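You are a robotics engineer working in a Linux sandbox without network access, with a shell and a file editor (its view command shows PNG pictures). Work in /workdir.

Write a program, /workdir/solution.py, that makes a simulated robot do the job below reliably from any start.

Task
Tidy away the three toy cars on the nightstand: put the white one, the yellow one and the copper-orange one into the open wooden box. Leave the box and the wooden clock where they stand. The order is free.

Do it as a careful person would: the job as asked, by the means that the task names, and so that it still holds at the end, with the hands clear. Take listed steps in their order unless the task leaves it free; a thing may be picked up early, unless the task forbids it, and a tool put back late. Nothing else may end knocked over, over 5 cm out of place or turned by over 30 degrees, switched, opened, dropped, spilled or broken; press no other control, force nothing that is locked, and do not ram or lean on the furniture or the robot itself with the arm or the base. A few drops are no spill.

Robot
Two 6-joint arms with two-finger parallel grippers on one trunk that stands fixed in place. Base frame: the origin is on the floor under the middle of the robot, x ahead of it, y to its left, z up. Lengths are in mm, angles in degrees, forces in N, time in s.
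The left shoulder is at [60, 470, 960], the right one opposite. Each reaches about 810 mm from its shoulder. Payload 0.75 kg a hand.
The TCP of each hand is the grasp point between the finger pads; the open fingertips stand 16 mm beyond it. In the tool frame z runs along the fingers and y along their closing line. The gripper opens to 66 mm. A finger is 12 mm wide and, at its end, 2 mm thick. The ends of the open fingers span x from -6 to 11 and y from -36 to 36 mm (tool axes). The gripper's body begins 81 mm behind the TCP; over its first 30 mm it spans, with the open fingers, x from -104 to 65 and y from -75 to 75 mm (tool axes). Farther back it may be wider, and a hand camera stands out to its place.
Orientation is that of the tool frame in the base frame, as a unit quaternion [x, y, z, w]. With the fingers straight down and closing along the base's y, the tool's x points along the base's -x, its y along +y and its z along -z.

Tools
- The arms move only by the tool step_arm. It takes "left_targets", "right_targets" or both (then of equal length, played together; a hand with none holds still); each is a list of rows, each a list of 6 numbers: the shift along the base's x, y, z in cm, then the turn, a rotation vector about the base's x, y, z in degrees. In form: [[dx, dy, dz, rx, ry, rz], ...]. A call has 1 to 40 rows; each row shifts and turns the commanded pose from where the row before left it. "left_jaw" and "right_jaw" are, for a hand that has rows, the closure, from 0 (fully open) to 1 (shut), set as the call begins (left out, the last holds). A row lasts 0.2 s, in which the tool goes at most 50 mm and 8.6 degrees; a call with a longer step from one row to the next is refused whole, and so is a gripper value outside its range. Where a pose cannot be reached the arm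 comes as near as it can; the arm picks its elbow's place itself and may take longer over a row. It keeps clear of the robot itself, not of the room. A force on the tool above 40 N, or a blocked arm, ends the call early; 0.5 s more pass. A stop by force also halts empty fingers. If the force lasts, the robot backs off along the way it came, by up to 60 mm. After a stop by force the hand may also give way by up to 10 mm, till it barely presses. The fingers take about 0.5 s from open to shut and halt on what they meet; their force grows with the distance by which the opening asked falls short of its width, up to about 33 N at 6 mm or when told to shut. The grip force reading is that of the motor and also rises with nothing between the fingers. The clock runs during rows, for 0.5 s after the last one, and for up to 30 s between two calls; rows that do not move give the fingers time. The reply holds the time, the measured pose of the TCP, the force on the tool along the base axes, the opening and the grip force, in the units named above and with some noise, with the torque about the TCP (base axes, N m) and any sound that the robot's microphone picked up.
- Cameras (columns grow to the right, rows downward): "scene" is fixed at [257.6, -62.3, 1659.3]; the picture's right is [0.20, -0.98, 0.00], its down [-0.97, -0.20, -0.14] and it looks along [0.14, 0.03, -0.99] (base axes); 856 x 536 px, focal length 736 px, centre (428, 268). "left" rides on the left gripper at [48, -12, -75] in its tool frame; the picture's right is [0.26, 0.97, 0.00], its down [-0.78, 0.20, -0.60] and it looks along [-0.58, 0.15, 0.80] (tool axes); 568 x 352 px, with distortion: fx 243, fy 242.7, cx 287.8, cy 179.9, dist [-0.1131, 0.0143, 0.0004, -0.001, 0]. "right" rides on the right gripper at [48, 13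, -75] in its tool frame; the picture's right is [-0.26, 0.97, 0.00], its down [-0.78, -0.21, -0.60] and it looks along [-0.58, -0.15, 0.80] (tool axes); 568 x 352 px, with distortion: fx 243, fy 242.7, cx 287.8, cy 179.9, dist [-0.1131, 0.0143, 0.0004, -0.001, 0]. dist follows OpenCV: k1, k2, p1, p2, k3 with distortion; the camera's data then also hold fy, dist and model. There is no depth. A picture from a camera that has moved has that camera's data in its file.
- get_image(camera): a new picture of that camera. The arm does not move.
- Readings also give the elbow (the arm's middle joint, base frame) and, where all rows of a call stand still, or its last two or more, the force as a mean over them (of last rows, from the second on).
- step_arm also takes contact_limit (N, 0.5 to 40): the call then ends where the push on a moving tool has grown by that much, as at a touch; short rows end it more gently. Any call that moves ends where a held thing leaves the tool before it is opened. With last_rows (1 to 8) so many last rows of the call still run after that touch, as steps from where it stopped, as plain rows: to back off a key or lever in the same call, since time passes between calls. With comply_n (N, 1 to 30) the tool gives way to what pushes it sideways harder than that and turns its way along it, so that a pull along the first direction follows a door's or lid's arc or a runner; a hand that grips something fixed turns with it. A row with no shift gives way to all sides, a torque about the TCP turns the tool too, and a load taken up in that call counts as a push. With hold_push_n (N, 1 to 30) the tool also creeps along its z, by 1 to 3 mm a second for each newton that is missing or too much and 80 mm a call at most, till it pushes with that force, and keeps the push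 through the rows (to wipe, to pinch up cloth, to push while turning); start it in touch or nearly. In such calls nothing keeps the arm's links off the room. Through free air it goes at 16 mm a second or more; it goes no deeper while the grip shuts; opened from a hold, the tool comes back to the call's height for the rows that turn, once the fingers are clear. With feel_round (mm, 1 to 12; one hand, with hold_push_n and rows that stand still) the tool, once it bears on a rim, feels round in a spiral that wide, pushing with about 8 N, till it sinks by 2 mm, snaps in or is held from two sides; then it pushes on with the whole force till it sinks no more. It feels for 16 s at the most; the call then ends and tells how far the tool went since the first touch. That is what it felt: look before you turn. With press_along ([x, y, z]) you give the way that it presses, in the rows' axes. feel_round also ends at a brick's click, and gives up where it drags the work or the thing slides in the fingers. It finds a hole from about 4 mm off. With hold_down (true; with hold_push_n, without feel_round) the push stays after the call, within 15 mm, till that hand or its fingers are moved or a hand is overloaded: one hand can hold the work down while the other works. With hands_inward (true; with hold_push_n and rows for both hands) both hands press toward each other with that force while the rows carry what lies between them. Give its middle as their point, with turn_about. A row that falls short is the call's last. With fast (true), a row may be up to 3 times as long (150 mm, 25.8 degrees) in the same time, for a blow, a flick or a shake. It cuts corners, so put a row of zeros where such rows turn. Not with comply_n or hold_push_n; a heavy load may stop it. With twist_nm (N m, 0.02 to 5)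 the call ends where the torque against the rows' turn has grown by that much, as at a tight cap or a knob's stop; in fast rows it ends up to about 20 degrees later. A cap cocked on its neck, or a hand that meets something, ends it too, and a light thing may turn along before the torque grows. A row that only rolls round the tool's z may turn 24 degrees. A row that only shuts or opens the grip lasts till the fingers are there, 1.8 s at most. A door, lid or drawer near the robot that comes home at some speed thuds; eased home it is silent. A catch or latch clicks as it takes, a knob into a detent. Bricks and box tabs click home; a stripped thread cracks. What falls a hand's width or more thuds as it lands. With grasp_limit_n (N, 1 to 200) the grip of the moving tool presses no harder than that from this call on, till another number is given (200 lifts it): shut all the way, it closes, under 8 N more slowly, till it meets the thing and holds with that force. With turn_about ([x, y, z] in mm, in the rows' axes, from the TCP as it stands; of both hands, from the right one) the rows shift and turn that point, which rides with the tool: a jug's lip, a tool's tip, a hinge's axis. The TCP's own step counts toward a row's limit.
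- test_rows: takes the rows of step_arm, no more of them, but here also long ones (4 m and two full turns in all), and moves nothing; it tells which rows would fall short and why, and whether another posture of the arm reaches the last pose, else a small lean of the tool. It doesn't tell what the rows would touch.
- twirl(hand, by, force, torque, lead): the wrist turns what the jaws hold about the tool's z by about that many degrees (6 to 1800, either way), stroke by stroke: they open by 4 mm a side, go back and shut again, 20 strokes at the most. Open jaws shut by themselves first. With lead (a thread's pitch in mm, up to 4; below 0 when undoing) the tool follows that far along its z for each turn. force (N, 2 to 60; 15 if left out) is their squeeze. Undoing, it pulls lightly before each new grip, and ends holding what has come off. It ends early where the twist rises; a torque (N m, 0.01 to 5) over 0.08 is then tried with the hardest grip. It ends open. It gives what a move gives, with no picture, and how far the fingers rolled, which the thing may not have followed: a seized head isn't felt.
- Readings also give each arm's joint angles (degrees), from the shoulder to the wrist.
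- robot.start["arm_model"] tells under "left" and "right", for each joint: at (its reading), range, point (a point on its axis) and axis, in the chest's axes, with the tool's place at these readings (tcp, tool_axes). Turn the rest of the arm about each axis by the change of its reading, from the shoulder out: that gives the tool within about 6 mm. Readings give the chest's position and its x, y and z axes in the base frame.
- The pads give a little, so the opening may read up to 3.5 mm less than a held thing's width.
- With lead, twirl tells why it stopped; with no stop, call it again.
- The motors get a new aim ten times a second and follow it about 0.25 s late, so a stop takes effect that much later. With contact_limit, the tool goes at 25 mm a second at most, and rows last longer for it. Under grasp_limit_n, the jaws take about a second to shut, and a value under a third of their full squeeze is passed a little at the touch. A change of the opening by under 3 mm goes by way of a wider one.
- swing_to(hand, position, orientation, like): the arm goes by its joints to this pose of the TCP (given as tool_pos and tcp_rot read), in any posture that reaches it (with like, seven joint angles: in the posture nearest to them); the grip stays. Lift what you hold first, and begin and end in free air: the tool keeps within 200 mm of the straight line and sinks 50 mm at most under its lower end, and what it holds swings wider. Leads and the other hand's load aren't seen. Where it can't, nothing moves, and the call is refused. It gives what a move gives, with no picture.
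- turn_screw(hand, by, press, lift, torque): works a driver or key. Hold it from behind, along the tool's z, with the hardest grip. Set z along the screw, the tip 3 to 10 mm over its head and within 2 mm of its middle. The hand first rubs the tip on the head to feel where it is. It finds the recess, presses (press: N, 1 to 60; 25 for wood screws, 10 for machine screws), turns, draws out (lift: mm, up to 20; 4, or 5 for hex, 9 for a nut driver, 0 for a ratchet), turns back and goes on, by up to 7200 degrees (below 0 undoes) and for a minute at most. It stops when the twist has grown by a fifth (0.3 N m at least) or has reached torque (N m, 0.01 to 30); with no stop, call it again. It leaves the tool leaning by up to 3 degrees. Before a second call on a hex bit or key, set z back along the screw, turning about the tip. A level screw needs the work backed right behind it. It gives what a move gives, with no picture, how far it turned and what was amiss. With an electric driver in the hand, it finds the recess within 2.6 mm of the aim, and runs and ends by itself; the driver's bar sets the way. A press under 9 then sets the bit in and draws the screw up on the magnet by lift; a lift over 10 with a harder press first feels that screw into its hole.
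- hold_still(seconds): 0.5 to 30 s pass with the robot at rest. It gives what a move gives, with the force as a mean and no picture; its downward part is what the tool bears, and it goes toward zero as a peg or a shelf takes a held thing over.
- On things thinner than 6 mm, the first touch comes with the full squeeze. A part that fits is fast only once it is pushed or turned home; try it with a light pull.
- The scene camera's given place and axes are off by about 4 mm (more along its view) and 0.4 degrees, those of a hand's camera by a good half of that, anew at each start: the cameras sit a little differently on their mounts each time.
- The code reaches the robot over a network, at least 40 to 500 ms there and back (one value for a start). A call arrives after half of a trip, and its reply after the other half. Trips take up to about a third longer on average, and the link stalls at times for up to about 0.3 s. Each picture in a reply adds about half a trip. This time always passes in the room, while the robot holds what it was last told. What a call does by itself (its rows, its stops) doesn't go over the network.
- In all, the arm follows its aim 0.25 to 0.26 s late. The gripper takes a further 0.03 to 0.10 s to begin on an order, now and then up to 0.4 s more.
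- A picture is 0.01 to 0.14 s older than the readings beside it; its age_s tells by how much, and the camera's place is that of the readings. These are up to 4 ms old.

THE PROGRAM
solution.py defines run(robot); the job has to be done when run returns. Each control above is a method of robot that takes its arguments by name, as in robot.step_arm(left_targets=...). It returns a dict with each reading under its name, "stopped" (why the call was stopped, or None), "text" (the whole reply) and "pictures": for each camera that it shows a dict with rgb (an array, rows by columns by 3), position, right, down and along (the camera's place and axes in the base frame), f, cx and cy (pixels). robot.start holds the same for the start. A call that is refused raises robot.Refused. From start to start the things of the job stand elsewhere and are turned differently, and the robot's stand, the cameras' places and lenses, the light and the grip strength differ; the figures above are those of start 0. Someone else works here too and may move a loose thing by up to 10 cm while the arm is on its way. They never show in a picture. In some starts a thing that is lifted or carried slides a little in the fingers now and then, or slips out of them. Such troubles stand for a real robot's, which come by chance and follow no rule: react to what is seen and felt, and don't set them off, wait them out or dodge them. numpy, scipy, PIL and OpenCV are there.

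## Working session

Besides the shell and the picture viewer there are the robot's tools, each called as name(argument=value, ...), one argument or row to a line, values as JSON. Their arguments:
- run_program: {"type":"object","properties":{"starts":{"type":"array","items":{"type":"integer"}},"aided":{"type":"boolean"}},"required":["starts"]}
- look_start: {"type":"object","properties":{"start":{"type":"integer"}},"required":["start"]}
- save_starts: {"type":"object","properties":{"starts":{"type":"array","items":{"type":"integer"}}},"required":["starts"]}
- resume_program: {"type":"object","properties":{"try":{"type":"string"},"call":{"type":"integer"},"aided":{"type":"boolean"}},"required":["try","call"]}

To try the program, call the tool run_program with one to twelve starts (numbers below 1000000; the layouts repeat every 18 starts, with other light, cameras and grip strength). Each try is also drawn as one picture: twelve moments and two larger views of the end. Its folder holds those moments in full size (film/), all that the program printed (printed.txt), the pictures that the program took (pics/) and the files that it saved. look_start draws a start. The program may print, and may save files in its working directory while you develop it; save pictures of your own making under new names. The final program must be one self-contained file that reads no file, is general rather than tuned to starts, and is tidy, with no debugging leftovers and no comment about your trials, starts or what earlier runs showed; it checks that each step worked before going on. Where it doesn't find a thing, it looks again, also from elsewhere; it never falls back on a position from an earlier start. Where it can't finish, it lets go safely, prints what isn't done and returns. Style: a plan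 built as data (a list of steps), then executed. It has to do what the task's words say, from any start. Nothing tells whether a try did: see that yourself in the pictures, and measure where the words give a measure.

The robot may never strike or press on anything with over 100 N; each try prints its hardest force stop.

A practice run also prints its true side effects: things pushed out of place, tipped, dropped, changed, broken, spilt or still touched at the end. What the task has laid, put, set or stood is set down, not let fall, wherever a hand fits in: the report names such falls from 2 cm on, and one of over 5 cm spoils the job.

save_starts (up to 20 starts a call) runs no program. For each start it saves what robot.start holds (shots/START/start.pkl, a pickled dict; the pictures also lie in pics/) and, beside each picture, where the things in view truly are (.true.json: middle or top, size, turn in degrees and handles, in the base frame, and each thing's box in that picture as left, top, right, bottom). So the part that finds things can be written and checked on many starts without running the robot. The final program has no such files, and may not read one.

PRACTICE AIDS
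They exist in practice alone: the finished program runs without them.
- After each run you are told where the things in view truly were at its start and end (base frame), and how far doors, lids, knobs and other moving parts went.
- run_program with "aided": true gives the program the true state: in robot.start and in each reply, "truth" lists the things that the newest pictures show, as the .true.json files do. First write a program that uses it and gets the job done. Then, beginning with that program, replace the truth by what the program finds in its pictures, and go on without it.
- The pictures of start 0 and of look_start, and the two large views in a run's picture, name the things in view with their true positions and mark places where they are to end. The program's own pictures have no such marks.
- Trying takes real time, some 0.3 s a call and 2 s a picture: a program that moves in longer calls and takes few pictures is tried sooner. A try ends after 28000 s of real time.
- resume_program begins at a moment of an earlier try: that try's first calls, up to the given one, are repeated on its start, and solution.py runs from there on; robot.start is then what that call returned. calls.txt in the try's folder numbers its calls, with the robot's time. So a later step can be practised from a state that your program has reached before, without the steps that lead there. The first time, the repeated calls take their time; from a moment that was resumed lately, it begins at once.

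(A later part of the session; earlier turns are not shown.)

```bash
cd /workdir; ls -la . parts dev; cat parts/p1.py parts/p2.py
```

```text
.:
total 40
drwxr-xr-x  8 agent agent 4096 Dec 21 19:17 .
drwxr-xr-x 22 root  root  4096 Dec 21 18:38 ..
drwxr-xr-x  3 agent agent 4096 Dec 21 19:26 dev
drwxr-xr-x  2 agent agent 4096 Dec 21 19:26 parts
drwxr-xr-x  2 agent agent 4096 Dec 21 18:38 pics
drwxr-xr-x  6 agent agent 4096 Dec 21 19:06 runs
drwxr-xr-x 38 agent agent 4096 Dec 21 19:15 shots
-rw-r--r--  1 agent agent 3284 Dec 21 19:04 solution.py
drwxr-xr-x  3 agent agent 4096 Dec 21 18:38 start0

dev:
total 12132
drwxr-xr-x 3 agent agent    4096 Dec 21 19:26 .
drwxr-xr-x 8 agent agent    4096 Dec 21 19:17 ..
-rw-r--r-- 1 agent agent     846 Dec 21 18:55 a1.py
-rw-r--r-- 1 agent agent     395 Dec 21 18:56 a2.py
-rw-r--r-- 1 agent agent    2826 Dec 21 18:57 a3.py
-rw-r--r-- 1 agent agent    1354 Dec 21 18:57 a4.py
-rw-r--r-- 1 agent agent     781 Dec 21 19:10 a5.py
-rw-r--r-- 1 agent agent    1631 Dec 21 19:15 a6.py
-rw-r--r-- 1 agent agent    3331 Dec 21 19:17 carfit.py
-rw-r--r-- 1 agent agent    1047 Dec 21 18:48 common.py
-rw-r--r-- 1 agent agent    1631 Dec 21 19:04 exp2.py
-rw-r--r-- 1 agent agent    1653 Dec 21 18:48 exphead.py
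-rw-r--r-- 1 agent agent    5247 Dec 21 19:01 feas.py
-rw-r--r-- 1 agent agent     740 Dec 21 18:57 kin.py
-rw-r--r-- 1 agent agent    1230 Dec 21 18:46 lampfit.py
-rw-r--r-- 1 agent agent    1263 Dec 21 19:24 lampfit2.py
-rw-r--r-- 1 agent agent     374 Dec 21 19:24 lib.py
-rw-r--r-- 1 agent agent 3771238 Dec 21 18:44 m0.png
-rw-r--r-- 1 agent agent 3624336 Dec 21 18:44 m1.png
-rw-r--r-- 1 agent agent 3582941 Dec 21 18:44 m2.png
-rw-r--r-- 1 agent agent     875 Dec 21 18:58 o.py
drwxr-xr-x 2 agent agent    4096 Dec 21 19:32 out
-rw-r--r-- 1 agent agent     401 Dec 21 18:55 sheet.py
-rw-r--r-- 1 agent agent     785 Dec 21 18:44 summ.py
-rw-r--r-- 1 agent agent    1874 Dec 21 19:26 tscene.py
-rw-r--r-- 1 agent agent 1344922 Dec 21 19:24 z.png

parts:
total 48
drwxr-xr-x 2 agent agent  4096 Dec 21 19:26 .
drwxr-xr-x 8 agent agent  4096 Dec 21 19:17 ..
-rw-r--r-- 1 agent agent  4970 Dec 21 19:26 p1.py
-rw-r--r-- 1 agent agent  4176 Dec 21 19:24 p2.py
-rw-r--r-- 1 agent agent  5651 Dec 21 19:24 p3.py
-rw-r--r-- 1 agent agent 14279 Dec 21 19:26 p4.py
"""Put the three toy cars on the nightstand into the wooden box.

The program looks, builds a plan for one car as a list of steps, executes it, and looks again.
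Lengths are in mm, angles in degrees, poses are 4 x 4 matrices in the robot's base frame.
"""
from dataclasses import dataclass, field
from itertools import product

import cv2
import numpy as np
from scipy.optimize import minimize
from scipy.spatial import ConvexHull
from scipy.spatial.transform import Rotation

# ---------------------------------------------------------------- shapes of the things

TOP = 691.0                                  # height of the nightstand's top
STAND = np.array([190.0, 277.0])             # half its depth and width; its x points at the wall
LAMP_OVER_STAND = np.array([10.0, 49.0])     # where the pendant hangs, in the nightstand's axes
LAMP_LOOPS = 18
LAMP_WIRE = np.array([[35, 1448], [155, 1150], [96, 1009], [86, 1021], [35, 1213]], float)  # radius, z
BOX = np.array([70.0, 112.0])                # half its width and length
BOX_WALL, BOX_FLOOR, BOX_HEIGHT = 10.0, 10.0, 66.0
CLOCK = np.array([30.0, 65.0, 100.0])        # half its depth, width and height
CAR = np.array([36.0, 14.0, 10.0])           # half its length, width and height

# Colours as (brightness, red over green, green over blue) in logarithms, less the nightstand's.
PAINTS = {"white": (0.8, -0.11, -0.08), "yellow": (0.3, 0.06, 0.85), "copper": (0.35, 0.19, 0.11)}
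DARK = (-0.9, -0.1, -0.1)


# ---------------------------------------------------------------- geometry

def turn(axis, degrees):
    """Poses that turn about the x (0), y (1) or z (2) axis."""
    angle = np.radians(np.asarray(degrees, float))
    i, j = (axis + 1) % 3, (axis + 2) % 3
    pose = np.tile(np.eye(4), angle.shape + (1, 1))
    pose[..., i, i] = pose[..., j, j] = np.cos(angle)
    pose[..., j, i] = np.sin(angle)
    pose[..., i, j] = -pose[..., j, i]
    return pose


def shift(x=0.0, y=0.0, z=0.0):
    offset = np.stack(np.broadcast_arrays(x, y, z), -1)
    pose = np.tile(np.eye(4), offset.shape[:-1] + (1, 1))
    pose[..., :3, 3] = offset
    return pose


def standing(x, y, z, yaw):
    return shift(x, y, z) @ turn(2, yaw)


def inverse(pose):
    return np.linalg.inv(pose)


def place(pose, points):
    """Points (k x 3) given in the axes of one or many poses, in the outer axes."""
    return points @ np.swapaxes(pose[..., :3, :3], -1, -2) + pose[..., None, :3, 3]


def local(pose, points):
    return (points - pose[:3, 3]) @ pose[:3, :3]


def yaw_of(pose):
    return np.degrees(np.arctan2(pose[..., 1, 0], pose[..., 0, 0]))


def wrap(degrees, period=360.0):
    return (degrees + period / 2) % period - period / 2


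def length(vectors):
    return np.sqrt(np.einsum("...i,...i->...", vectors, vectors))


def unit(vectors):
    return vectors / np.maximum(length(vectors), 1e-9)[..., None]


def apart(a, b):
    return length(a[..., :3, 3] - b[..., :3, 3])


def combinations(*axes):
    """Every combination of the axes' values, one column for each axis."""
    return np.stack(np.meshgrid(*axes, indexing="ij"), -1).reshape(-1, len(axes)).astype(float)


def block_distance(points, half):
    """Signed distance from a rectangle or block that lies about the origin."""
    out = np.abs(points) - half
    return length(np.maximum(out, 0)) + np.minimum(out.max(-1), 0)


def maximise(score, spread, start=0.0, rounds=8, count=120):
    """Random search that narrows round by round; score rates many parameter rows at once."""
    random = np.random.default_rng(0)
    best = start + np.zeros(len(spread))
    middle, cover = best, np.diag(np.square(spread, dtype=float))
    for _ in range(rounds):
        tries = np.vstack([best, random.multivariate_normal(middle, cover, count)])
        scores = score(tries)
        elite = tries[np.argsort(-scores)[:count // 8]]
        best, middle = elite[0], elite.mean(0)
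        cover = 0.25 * cover + 0.75 * np.cov(elite.T)
    return best, scores.max()


def solid(corners):
    """A convex solid as the planes of its faces."""
    return np.unique(ConvexHull(np.array(corners, float)).equations.round(6), axis=0)


def block(xs, ys, zs):
    return solid(list(product(xs, ys, zs)))


def cast(solids, origin, rays):
    """For each ray: how far it goes to the first solid, which that is (-1 for none), the normal there."""
    reach = np.full(len(rays), np.inf)
    which = np.full(len(rays), -1)
    normal = np.zeros((len(rays), 3))
    for index, planes in enumerate(solids):
        slope = rays @ planes[:, :3].T
        meet = -(planes[:, :3] @ origin + planes[:, 3]) / np.where(np.abs(slope) < 1e-9, 1e-9, slope)
        entries = np.where(slope < -1e-9, meet, -np.inf)
        enter = entries.max(1)
        hit = (enter > 0) & (enter < np.where(slope < -1e-9, np.inf, meet).min(1)) & (enter < reach)
        reach[hit], which[hit], normal[hit] = enter[hit], index, planes[entries[hit].argmax(1), :3]
    return reach, which, normal


# ---------------------------------------------------------------- the arms

UPPER_ARM = np.array([59.55, 300.0])
FOREARM, HAND = 300.0, 199.7
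FINGER_TIP, OPEN = 16.0, 66.0
FINGERS_DOWN = turn(1, 180)
DESK = (shift(-60, 0, 800), np.array([250.0, 570.0, 36.0]))    # the slab that carries both arms

# Joints: waist, shoulder, elbow, forearm roll, wrist bend, wrist roll. The ranges keep a reserve,
# and keep the wrist bent so that each pose of the tool has one posture.
JOINT_LOW = np.array([-120.0, -60.0, 14.0, -130.0, 14.0, -168.0])
JOINT_HIGH = np.array([120.0, 67.5, 150.0, 130.0, 120.0, 168.0])


def finger_section(z):
    """Half width (tool x) and thickness (tool y) of a finger at this z of the tool."""
    back = FINGER_TIP - z
    return np.minimum(6 + 0.3 * back, 29), np.minimum(2 + 0.37 * back, 27)


def hand_balls(gap):
    """Balls (x, y, z, radius) in the tool's axes that fill the gripper; the fingers come first."""
    balls = []
    for side, z in product((-1, 1), (13, 4, -8, -22, -40, -60)):
        width, thick = finger_section(z)
        radius = max(thick / 2, 2.5)
        balls += [(edge * (width - radius), side * (gap + thick) / 2, z, radius) for edge in (-1, 1)]
    balls += [(edge * x, y, -95, 18) for edge in (-1, 1) for x, y in ((9, -58), (17, -21), (17, 21), (9, 58))]
    balls += [(53, 13, -81, 12), (53, -13, -81, 12), (-81, 0, -104, 31), (-46, 0, -110, 18)]
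    balls += [(0, 0, -128, 29), (0, 0, -165, 29)]
    return np.array(balls, float)


FINGER_BALLS = 24
FOREARM_BALLS = np.array([(0, 7, 0, 25), (0, -7, 0, 25), (-35, 13, 0, 26), (-35, -13, 0, 26), (-75, 20, 0, 26),
                          (-75, -20, 0, 26), (-125, 0, 0, 29), (-170, 0, 0, 27), (-215, 0, 0, 28),
                          (-260, 0, 0, 36), (-300, 0, 0, 48)], float)


class Arm:
    """The kinematics of one arm. Joint angles count as the right arm's do, also for the left one."""

    def __init__(self, name, start):
        self.name = name
        self.shoulder = np.add(start["arm_model"][name]["point"][1], start["chest position"])

    def links(self, joints):
        """The poses of the forearm's end and of the tool."""
        waist, lift, elbow, roll, bend, spin = np.moveaxis(joints, -1, 0)
        upper = standing(*self.shoulder, waist) @ turn(1, lift) @ shift(UPPER_ARM[0], 0, UPPER_ARM[1])
        forearm = upper @ turn(1, elbow - 90) @ turn(0, roll) @ shift(FOREARM)
        return forearm, forearm @ turn(1, bend) @ turn(0, spin) @ (shift(HAND) @ turn(1, 90))

    def tool(self, joints):
        return self.links(joints)[1]

    def joints(self, tool):
        """The joint angles for poses of the tool; a pose beyond reach gets a stretched elbow."""
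        along = tool[..., :3, 2]
        x, y, z = np.moveaxis(tool[..., :3, 3] - HAND * along - self.shoulder, -1, 0)
        out, upper = np.hypot(x, y), np.hypot(*UPPER_ARM)
        span = np.hypot(out, z)
        opening = np.arccos(np.clip((upper ** 2 + span ** 2 - FOREARM ** 2) / (2 * upper * span), -1, 1))
        rise = np.arctan2(z, out) + opening
        waist = np.degrees(np.arctan2(y, x))
        lift = np.degrees(np.arctan2(UPPER_ARM[1], UPPER_ARM[0]) - rise)
        droop = np.degrees(np.arctan2(upper * np.sin(rise) - z, out - upper * np.cos(rise)))
        wrist = np.swapaxes(turn(2, waist) @ turn(1, droop), -1, -2) @ tool @ turn(1, -90)
        roll = np.degrees(np.arctan2(wrist[..., 1, 0], -wrist[..., 2, 0]))
        bend = np.degrees(np.arccos(np.clip(wrist[..., 0, 0], -1, 1)))
        spin = np.degrees(np.arctan2(wrist[..., 0, 1], wrist[..., 0, 2]))
        return np.stack([waist, lift, droop + 90 - lift, roll, bend, spin], -1)

    def balls(self, joints, gap):
        """Middles and radii of the balls that fill the hand and the forearm."""
        forearm, tool = self.links(joints)
        hand = hand_balls(gap)
        middles = np.concatenate([place(tool, hand[:, :3]), place(forearm, FOREARM_BALLS[:, :3])], -2)
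        return middles, np.concatenate([hand[:, 3], FOREARM_BALLS[:, 3]])


def joint_room(joints):
    """How far the joints are inside their ranges."""
    return np.minimum(joints - JOINT_LOW, JOINT_HIGH - joints).min(-1)
```

```bash
cd /workdir; cat parts/p3.py parts/p4.py
```

```text
# ---------------------------------------------------------------- pictures

CHANNEL_WEIGHT = np.array([1.0, 4.0, 2.5], np.float32)


def blurred(image, sigma):
    return cv2.GaussianBlur(image, (0, 0), sigma)


class View:
    """One picture with its camera, and a mask of the pixels that nothing near the lens covers."""

    def __init__(self, picture):
        self.pose = np.eye(4)
        self.pose[:3] = np.column_stack([picture[key] for key in ("right", "down", "along", "position")])
        self.focal = np.array([picture["f"], picture.get("fy", picture["f"])])
        self.centre = np.array([picture["cx"], picture["cy"]])
        self.dist = np.array(picture.get("dist", np.zeros(5)), float)
        red, green, blue = np.moveaxis(np.log(picture["rgb"].astype(np.float32) + 8), -1, 0)
        self.colour = np.dstack([(red + green + blue) / 3, red - green, green - blue])
        self.clear = np.ones(red.shape, np.float32)
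        self.wood = None
        self.edge_maps = {}

    @property
    def eye(self):
        return self.pose[:3, 3]

    def pixels(self, points):
        seen = local(self.pose, points).astype(np.float32)
        depth = np.maximum(seen[..., 2], 1)
        x, y = np.clip(seen[..., 0] / depth, -3, 3), np.clip(seen[..., 1] / depth, -3, 3)
        if self.dist.any():
            k1, k2, p1, p2, k3 = self.dist.tolist()
            r2 = x * x + y * y
            gain = 1 + r2 * (k1 + r2 * (k2 + r2 * k3))
            x, y = (x * gain + 2 * p1 * x * y + p2 * (r2 + 2 * x * x),
                    y * gain + 2 * p2 * x * y + p1 * (r2 + 2 * y * y))
        return (np.stack([x, y], -1) * self.focal + self.centre).astype(np.float32)

    def scale(self, point):
        """Pixels for one mm at this point."""
        return self.focal[0] / max(local(self.pose, point)[2], 20)

    @staticmethod
    def read(image, pixels):
        """The image at these pixels; zero outside it."""
        flat = pixels.reshape(-1, 2)
        padded = np.zeros((-(-len(flat) // 1024) * 1024, 2), np.float32)
        padded[:len(flat)] = flat
        values = cv2.remap(image, padded.reshape(-1, 1024, 2), None, cv2.INTER_LINEAR)
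        return values.reshape(len(padded), -1)[:len(flat)].reshape(pixels.shape[:-1] + image.shape[2:])

    def cover(self, points):
        """Mask what the convex hull of these points hides."""
        cv2.fillConvexPoly(self.clear, cv2.convexHull(self.pixels(points).round().astype(np.int32)), 0)
        self.edge_maps.clear()

    def cover_balls(self, middles, radii):
        corners = unit(combinations([-1, 0, 1], [-1, 0, 1], [-1, 0, 1]))
        for middle, radius in zip(middles, radii):
            if local(self.pose, middle)[2] > radius:
                self.cover(middle + radius * corners)

    def edges(self, blur):
        """The direction of the edges about each pixel, as a vector at twice their angle."""
        if not self.edge_maps:
            smooth = blurred(self.colour, 0.9) * CHANNEL_WEIGHT
            across, down = (cv2.Sobel(smooth, cv2.CV_32F, *order, scale=1 / 8) for order in ((1, 0), (0, 1)))
            power = (across ** 2 + down ** 2).sum(-1)
            doubled = np.dstack([(down ** 2 - across ** 2).sum(-1), -2 * (across * down).sum(-1)])
            weight = self.clear / (np.sqrt(power) + 1e-6) / (np.sqrt(power) + 0.05)
            self.edge_maps[0] = doubled * weight[..., None]
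        if blur not in self.edge_maps:
            self.edge_maps[blur] = blurred(self.edge_maps[0], blur) - blurred(self.edge_maps[0], 3 * blur + 5)
        return self.edge_maps[blur]

    def edge_fit(self, poses, strokes, blur):
        """For each pose, how well the short strokes (k x 2 x 3) of a model lie on edges of the picture."""
        edges, scores = self.edges(round(max(blur, 0.6), 1)), []
        for some in np.array_split(poses, 1 + len(poses) * len(strokes) // 100000):
            ends = self.pixels(place(some, strokes.reshape(-1, 3))).reshape(len(some), -1, 2, 2)
            found = self.read(edges, (ends[:, :, 0] + ends[:, :, 1]) / 2)
            u, v = np.moveaxis(ends[:, :, 1] - ends[:, :, 0], -1, 0)
            agree = (found[..., 0] * (u * u - v * v) + found[..., 1] * 2 * u * v) / (u * u + v * v + 1e-9)
            scores.append(agree.mean(1))
        return np.concatenate(scores)


def strokes_along(corners, spacing, closed=True):
    """Cut a line through these corners into strokes."""
    corners = np.array(corners, float)
    strokes = []
    for a, b in list(zip(corners, np.roll(corners, -1, 0)))[:None if closed else -1]:
        marks = np.linspace(a, b, max(round(length(b - a) / spacing), 1) + 1)
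        strokes.append(np.stack([marks[:-1], marks[1:]], 1))
    return np.concatenate(strokes)


def rectangle(half, z):
    return np.array([(sx * half[0], sy * half[1], z) for sx, sy in ((1, 1), (-1, 1), (-1, -1), (1, -1))], float)


def block_strokes(half, low, high, spacing):
    rings = rectangle(half, low), rectangle(half, high)
    return np.concatenate([strokes_along(ring, spacing) for ring in rings]
                          + [strokes_along(pair, spacing, False) for pair in zip(*rings)])


def in_sight(view, pose, strokes, solids):
    """The strokes that the thing's own solids do not hide."""
    eye = local(pose, view.eye)
    rays = strokes.mean(1) - eye
    return strokes[cast(solids, eye, unit(rays))[0] > length(rays) - 2]


def lamp_strokes(spacing):
    wire = np.column_stack([LAMP_WIRE[:, 0], np.zeros(len(LAMP_WIRE)), LAMP_WIRE[:, 1]])
    loop = strokes_along(wire, spacing, False).reshape(-1, 3)
    return place(turn(2, np.arange(LAMP_LOOPS) * 360 / LAMP_LOOPS), loop).reshape(-1, 2, 3)


# ---------------------------------------------------------------- finding the things

def car_solids():
    """The painted and the dark parts of a car, about its middle, nose along x."""
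    side = [(-36, -4.5), (36, -4.5), (36, 0.5), (12, 3), (-36, 3)]
    painted = [solid([(x, y, z) for x, z in side for y in (-10.5, 10.5)]),
               block((-11.5, 11.5), (-14, 14), (-4.5, 0.5)),
               block((-12.5, 4.5), (-9, 9), (9, 10)),
               block((-36, -30), (-13, 13), (5.5, 7))]
    tyre = [(6 * np.cos(a), 6 * np.sin(a) - 4) for a in np.arange(8) * np.pi / 4]
    dark = [solid(list(product((-18.5, 12.5), (-8, 8), [3])) + list(product((-12.5, 4.5), (-8.5, 8.5), [9.2])))]
    dark += [solid([(axle + x, y, z) for x, z in tyre for y in ys]) for axle in (-21, 21) for ys in ((11, 14), (-14, -11))]
    return painted, dark


CAR_PAINTED, CAR_DARK = car_solids()
BOX_INSIDE = BOX - BOX_WALL
BOX_SOLIDS = ([block((side * BOX_INSIDE[0], side * BOX[0]), (-BOX[1], BOX[1]), (0, BOX_HEIGHT)) for side in (-1, 1)]
              + [block((-BOX[0], BOX[0]), (side * BOX_INSIDE[1], side * BOX[1]), (0, BOX_HEIGHT)) for side in (-1, 1)]
              + [block((-BOX[0], BOX[0]), (-BOX[1], BOX[1]), (0, BOX_FLOOR))])
BOX_STROKES = np.concatenate([block_strokes(BOX, 0, BOX_HEIGHT, 7), block_strokes(BOX_INSIDE, BOX_FLOOR, BOX_HEIGHT, 7)])
CLOCK_CORNERS = combinations(*[(-half, half) for half in CLOCK])


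@dataclass
class World:
    """Where the things are. A thing that has not been found is None; such a car is left out."""
    lamp: np.ndarray
    stand: np.ndarray
    box: np.ndarray = None
    clock: np.ndarray = None
    cars: dict = field(default_factory=dict)

    def in_box(self, points):
        if self.box is None:
            return np.zeros(points.shape[:-1], bool)
        return block_distance(local(self.box, points)[..., :2], BOX_INSIDE) < 0

    def ground(self, points):
        """The height of what a car at these points would stand on."""
        return TOP + BOX_FLOOR * self.in_box(points)

    def on_stand(self, step, rim):
        """A grid of points on the nightstand, which reaches beyond its edges by rim."""
        flat = combinations(*[np.arange(-half - rim, half + rim, step) for half in STAND], [0])
        return place(self.stand, flat)


def best_of(poses, scores, count, spacing):
    """The best poses, no two of them within spacing of each other."""
    scores, chosen = scores.copy(), []
    while len(chosen) < count and scores.max() > -np.inf:
        chosen.append(poses[scores.argmax()])
        scores[apart(poses, chosen[-1]) < spacing] = -np.inf
    return chosen


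def nudged(pose, rows):
    """The pose shifted along the base's x, y, z and turned about the upright by each row."""
    return shift(*(pose[:3, 3] + rows[:, :3]).T) @ turn(2, rows[:, 3]) @ shift(*-pose[:3, 3]) @ pose


def settle(view, pose, strokes, spread, blurs):
    """Fit a standing thing's strokes to the edges near this pose; blurs are in mm."""
    for blur in blurs:
        pixels = blur * view.scale(pose[:3, 3])
        row, score = maximise(lambda rows: view.edge_fit(nudged(pose, rows), strokes, pixels), spread, rounds=6)
        pose, spread = nudged(pose, row[None])[0], np.multiply(spread, 0.4)
    return pose, score


def find_room(view):
    """The pendant by its wires and the nightstand below it by its outline."""
    x, y, phase = combinations(np.arange(250, 760, 9), np.arange(-450, 450, 9), np.arange(0, 360 / LAMP_LOOPS, 2.5)).T
    poses = standing(x, y, 0, phase)
    lower = lamp_strokes(110)
    lower = lower[(lower[:, :, 1:].min(1)[:, 1] < 1300) & (length(lower[:, 1] - lower[:, 0]) > 30)]
    outline = strokes_along(rectangle(STAND, 0), 12)
    found = []
    for lamp in best_of(poses, view.edge_fit(poses, lower, 4.0), 5, 25):
        lamp, lamp_score = settle(view, lamp, lamp_strokes(25), [5, 5, 0.1, 1.5], (3.5, 2.5))
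        yaw, dx, dy = combinations(np.arange(-80, 80, 1.5), np.arange(-16, 17, 4), np.arange(-16, 17, 4)).T
        stands = standing(lamp[0, 3] + dx, lamp[1, 3] + dy, TOP, yaw) @ shift(*-LAMP_OVER_STAND)
        stand = stands[view.edge_fit(stands, outline, 2.5).argmax()]
        stand, stand_score = settle(view, stand, outline, [2, 2, 0.1, 0.6], (2.0,))
        found.append((lamp_score + 0.5 * stand_score, lamp_score, stand_score, lamp, stand))
    _, lamp_score, stand_score, lamp, stand = max(found, key=lambda entry: entry[0])
    return World(lamp, stand), lamp_score, stand_score


def cover_lamp(view, lamp):
    for ends in place(lamp, lamp_strokes(80).reshape(-1, 3)).reshape(-1, 2, 3):
        if local(view.pose, ends)[:, 2].min() > 30:
            a, b = (view.pixels(ends) * 16).round().astype(int).tolist()
            cv2.line(view.clear, a, b, 0, max(round(5 * view.scale(ends[0])), 1), shift=4)
    ring = place(turn(2, np.arange(0, 360, 20)), np.array([[37.0, 0, 0]]))[:, 0]
    for low, high in ((1170, 1245), (1435, 1460)):
        hub = place(lamp, np.vstack([ring + [0, 0, low], ring + [0, 0, high]]))
        if local(view.pose, hub)[:, 2].min() > 30:
            view.cover(hub)
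    view.edge_maps.clear()


def cover_fingers(view, tool, gap):
    for side, heights in product((-1, 1), ((FINGER_TIP + 2, -40), (-40, -54, -66))):
        corners = [(edge * (width + 1.5), side * (gap / 2 + y), z) for z in heights
                   for width, thick in [finger_section(z)] for edge in (-1, 1) for y in (-2, thick + 3)]
        view.cover(place(tool, np.array(corners)))


def wood_colour(view, world):
    """The colour of the nightstand's top in this picture, or None if too little of it shows."""
    points = world.on_stand(8, -15)
    if world.box is not None:
        eye = local(world.box, view.eye)
        points = points[cast(BOX_SOLIDS, eye, unit(local(world.box, points) - eye))[1] < 0]
    pixels = view.pixels(points)
    pixels = pixels[view.read(view.clear, pixels) > 0.99]
    return np.median(view.read(view.colour, pixels), 0) if len(pixels) > 150 else None


def likeness(view, colour, tolerance):
    """For each pixel, from 0 to 1, how near its hue is to this colour's."""
    offset = (blurred(view.colour, 1.0)[..., 1:] - view.wood[1:] - colour) / tolerance
    return np.exp(-0.5 * (offset ** 2).sum(-1)).astype(np.float32)


def filling(view, image, poses, inside, outside):
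    """For each pose, how much more the image holds at the inside points than at the outside ones."""
    image = np.dstack([image * view.clear, view.clear])

    def share(points):
        sums = view.read(image, view.pixels(place(poses, points))).sum(1)
        return sums[:, 0] / (sums[:, 1] + 0.15 * len(points))

    return share(inside) - share(outside)


def find_box(view, world):
    """The box anywhere on the nightstand, by its rim and its brown inside; with a score."""
    x, y, _ = world.on_stand(9, -45).T
    poses = standing(x[:, None], y[:, None], TOP, np.arange(0, 180, 6)).reshape(-1, 4, 4)
    brown = likeness(view, (0.10, 0.12), (0.05, 0.06))
    inside = combinations(np.linspace(-55, 55, 4), np.linspace(-97, 97, 6), [BOX_HEIGHT])
    outside = strokes_along(rectangle(BOX + 25, BOX_HEIGHT / 2), 40)[:, 0]
    fill = filling(view, brown, poses, inside, outside)
    poses, fill = poses[fill > 0.4 * fill.max()], fill[fill > 0.4 * fill.max()]
    if not len(poses):
        return None, 0.0
    rim = strokes_along(rectangle(BOX - BOX_WALL / 2, BOX_HEIGHT), 16)
    found = []
    for pose in best_of(poses, view.edge_fit(poses, rim, 6 * view.scale(world.stand[:3, 3])) + 0.2 * fill, 4, 14):
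        pose, score = settle(view, pose, in_sight(view, pose, BOX_STROKES, BOX_SOLIDS), [5, 5, 0.1, 3], (3.0, 1.5))
        found.append((pose, score + 0.2 * filling(view, brown, pose[None], inside, outside)[0]))
    return max(found, key=lambda entry: entry[1])


def find_clock(view, world):
    """The clock anywhere on the nightstand, by its orange case and its edges; with a score."""
    x, y, _ = world.on_stand(7, -15).T
    poses = standing(x[:, None], y[:, None], TOP + CLOCK[2], yaw_of(world.stand) + np.arange(-30, 31, 15))
    poses = poses.reshape(-1, 4, 4)
    orange = likeness(view, (0.22, 0.25), (0.06, 0.09))
    inside = combinations(np.linspace(-24, 24, 4), np.linspace(-58, 58, 7), [CLOCK[2]])
    outside = strokes_along(rectangle(CLOCK[:2] + 14, CLOCK[2]), 20)[:, 0]
    fill = filling(view, orange, poses, inside, outside)
    case = [solid(CLOCK_CORNERS)]
    strokes = block_strokes(CLOCK[:2], -CLOCK[2], CLOCK[2], 8)
    found = []
    for pose in best_of(poses, fill, 5, 18):
        pose, score = settle(view, pose, in_sight(view, pose, strokes, case), [9, 9, 0.1, 5], (5.0, 2.0))
        found.append((pose, score + 0.4 * filling(view, orange, pose[None], inside, outside)[0]))
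    return max(found, key=lambda entry: entry[1])


class CarImage:
    """What a car of one colour looks like from a view's camera, as points that ride with the car."""

    def __init__(self, view, pose, name, box, step):
        eye = local(pose, view.eye)
        across = unit(np.cross(eye, [1.0, 0.1, 0.0]))
        grid = combinations(*[np.arange(-48, 48, step)] * 2)
        rays = unit(grid @ np.array([across, np.cross(unit(eye), across)]) - eye)
        reach, around, _ = cast([block(*[(-half - rim, half + rim) for half, rim in zip(CAR, (7, 6, 3))])], eye, rays)
        rays = rays[around == 0]
        reach, part, normal = cast(CAR_PAINTED + CAR_DARK, eye, rays)
        self.painted = (part >= 0) & (part < len(CAR_PAINTED))
        nearest = np.clip(-(eye[1:] @ rays[:, 1:].T) / (rays[:, 1:] ** 2).sum(1), length(eye) - 30, length(eye) + 30)
        self.points = eye + rays * np.where(part >= 0, reach, nearest)[:, None]
        colours = np.where(self.painted[:, None], PAINTS[name], np.where(part[:, None] >= 0, DARK, 0.0))
        colours[:, 0] -= 0.25 * self.painted * (1 - normal @ pose[2, :3])
        self.colours = (colours * CHANNEL_WEIGHT).astype(np.float32)
        self.open = np.ones(len(rays), np.float32)
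        if box is not None:
            eye = local(box, view.eye)
            lines = local(box, place(pose, self.points)) - eye
            self.open[cast(BOX_SOLIDS[:4], eye, unit(lines))[0] < length(lines) - 8] = 0
        self.view = view

    def match(self, poses, image):
        """The correlation with the picture for each pose; it counts for less where little of the car shows."""
        seen = self.view.read(image, self.view.pixels(place(poses, self.points)))
        weight = seen[..., 3] * self.open
        total = weight.sum(1, keepdims=True) + 1e-6
        weighted = seen[..., :3] * weight[..., None]
        seen_mean, own_mean = weighted.sum(1) / total, weight @ self.colours / total
        common = np.einsum("nkc,kc->n", weighted, self.colours) / total[:, 0] - (seen_mean * own_mean).sum(1)
        seen_spread = np.einsum("nkc,nkc->n", weighted, seen[..., :3]) / total[:, 0] - (seen_mean ** 2).sum(1)
        own_spread = weight @ (self.colours ** 2).sum(1) / total[:, 0] - (own_mean ** 2).sum(1)
        shown = weight @ self.painted / max(self.painted.sum(), 1)
        return common / np.sqrt((seen_spread + 0.02) * (own_spread + 1e-3)) * np.minimum(shown / 0.6, 1) ** 0.5

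    def paint(self, pose):
        """The name of the paint that the picture shows on a car at this pose."""
        pixels = self.view.pixels(place(pose, self.points[self.painted & (self.open > 0)]))
        colours = self.view.read(self.view.colour, pixels)[self.view.read(self.view.clear, pixels) > 0.9]
        if len(colours) < 10:
            return None
        colour = np.median(colours, 0) - self.view.wood
        return min(PAINTS, key=lambda name: length((colour - PAINTS[name]) * (0.3, 4.0, 1.3)))


def car_picture(view, point, blur):
    """The picture as CarImage.match takes it, blurred by so many mm at this point."""
    sigma = max(blur * view.scale(point), 0.4)
    clear = view.clear[..., None]
    colour = blurred((view.colour - view.wood) * CHANNEL_WEIGHT * clear, sigma)
    return np.dstack([colour / (blurred(view.clear, sigma)[..., None] + 1e-3), clear]).astype(np.float32)


def settle_car(view, pose, name, box, spread, blurs):
    """Fit a car near this pose; returns its pose and score, the score being zero for another paint."""
    for blur in blurs:
        look = CarImage(view, pose, name, box, max(1.3, blur))
        image = car_picture(view, pose[:3, 3], 0.7 * blur)
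        row, score = maximise(lambda rows: look.match(nudged(pose, rows), image), spread, rounds=6, count=96)
        pose, spread = nudged(pose, row[None])[0], np.multiply(spread, 0.5)
    return pose, score * (look.paint(pose) == name)


def lying(points, yaw, roll, world):
    """The poses of a car that rests at these points, on its wheels, a side or its roof."""
    height = CAR[1] if roll % 180 else CAR[2]
    return standing(points[..., 0], points[..., 1], world.ground(points) + height, yaw) @ turn(0, roll)


def find_car(view, world, name, points, rolls=(0,)):
    """Search among these points for the car of this colour; returns its pose and a score."""
    points = lying(points, 0, 0, world)[:, :3, 3]
    paint = PAINTS[name] * CHANNEL_WEIGHT
    image = car_picture(view, points.mean(0), 1.8)
    tint = np.dstack([np.clip(image[..., :3] @ paint / (paint @ paint), 0, 1.2) * view.clear, view.clear])

    def mean_about(radii):
        ring = place(turn(2, np.arange(0, 360, 30)), np.array([(radius, 0.0, 0.0) for radius in radii]))
        sums = view.read(tint, view.pixels(points[:, None] + ring.reshape(-1, 3))).sum(1)
        return sums[:, 0] / (sums[:, 1] + 2)

    found = []
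    offsets = combinations(np.arange(-15, 16, 5), np.arange(-15, 16, 5), [0])
    for spot in best_of(shift(*points.T), mean_about((4, 11, 20, 28)) - mean_about((42, 48)), 7, 35):
        for yaw, roll in product(np.arange(0, 360, 22.5), rolls):
            poses = lying(spot[:3, 3] + offsets, yaw, roll, world)
            scores = CarImage(view, poses[len(poses) // 2], name, world.box, 3.2).match(poses, image)
            found.append((scores.max(), poses[scores.argmax()]))
    found.sort(key=lambda entry: -entry[0])
    fits = [settle_car(view, pose, name, world.box, [3, 3, 0.1, 7], (2.5, 1.0)) for _, pose in found[:4]]
    return max(fits, key=lambda entry: entry[1])
```

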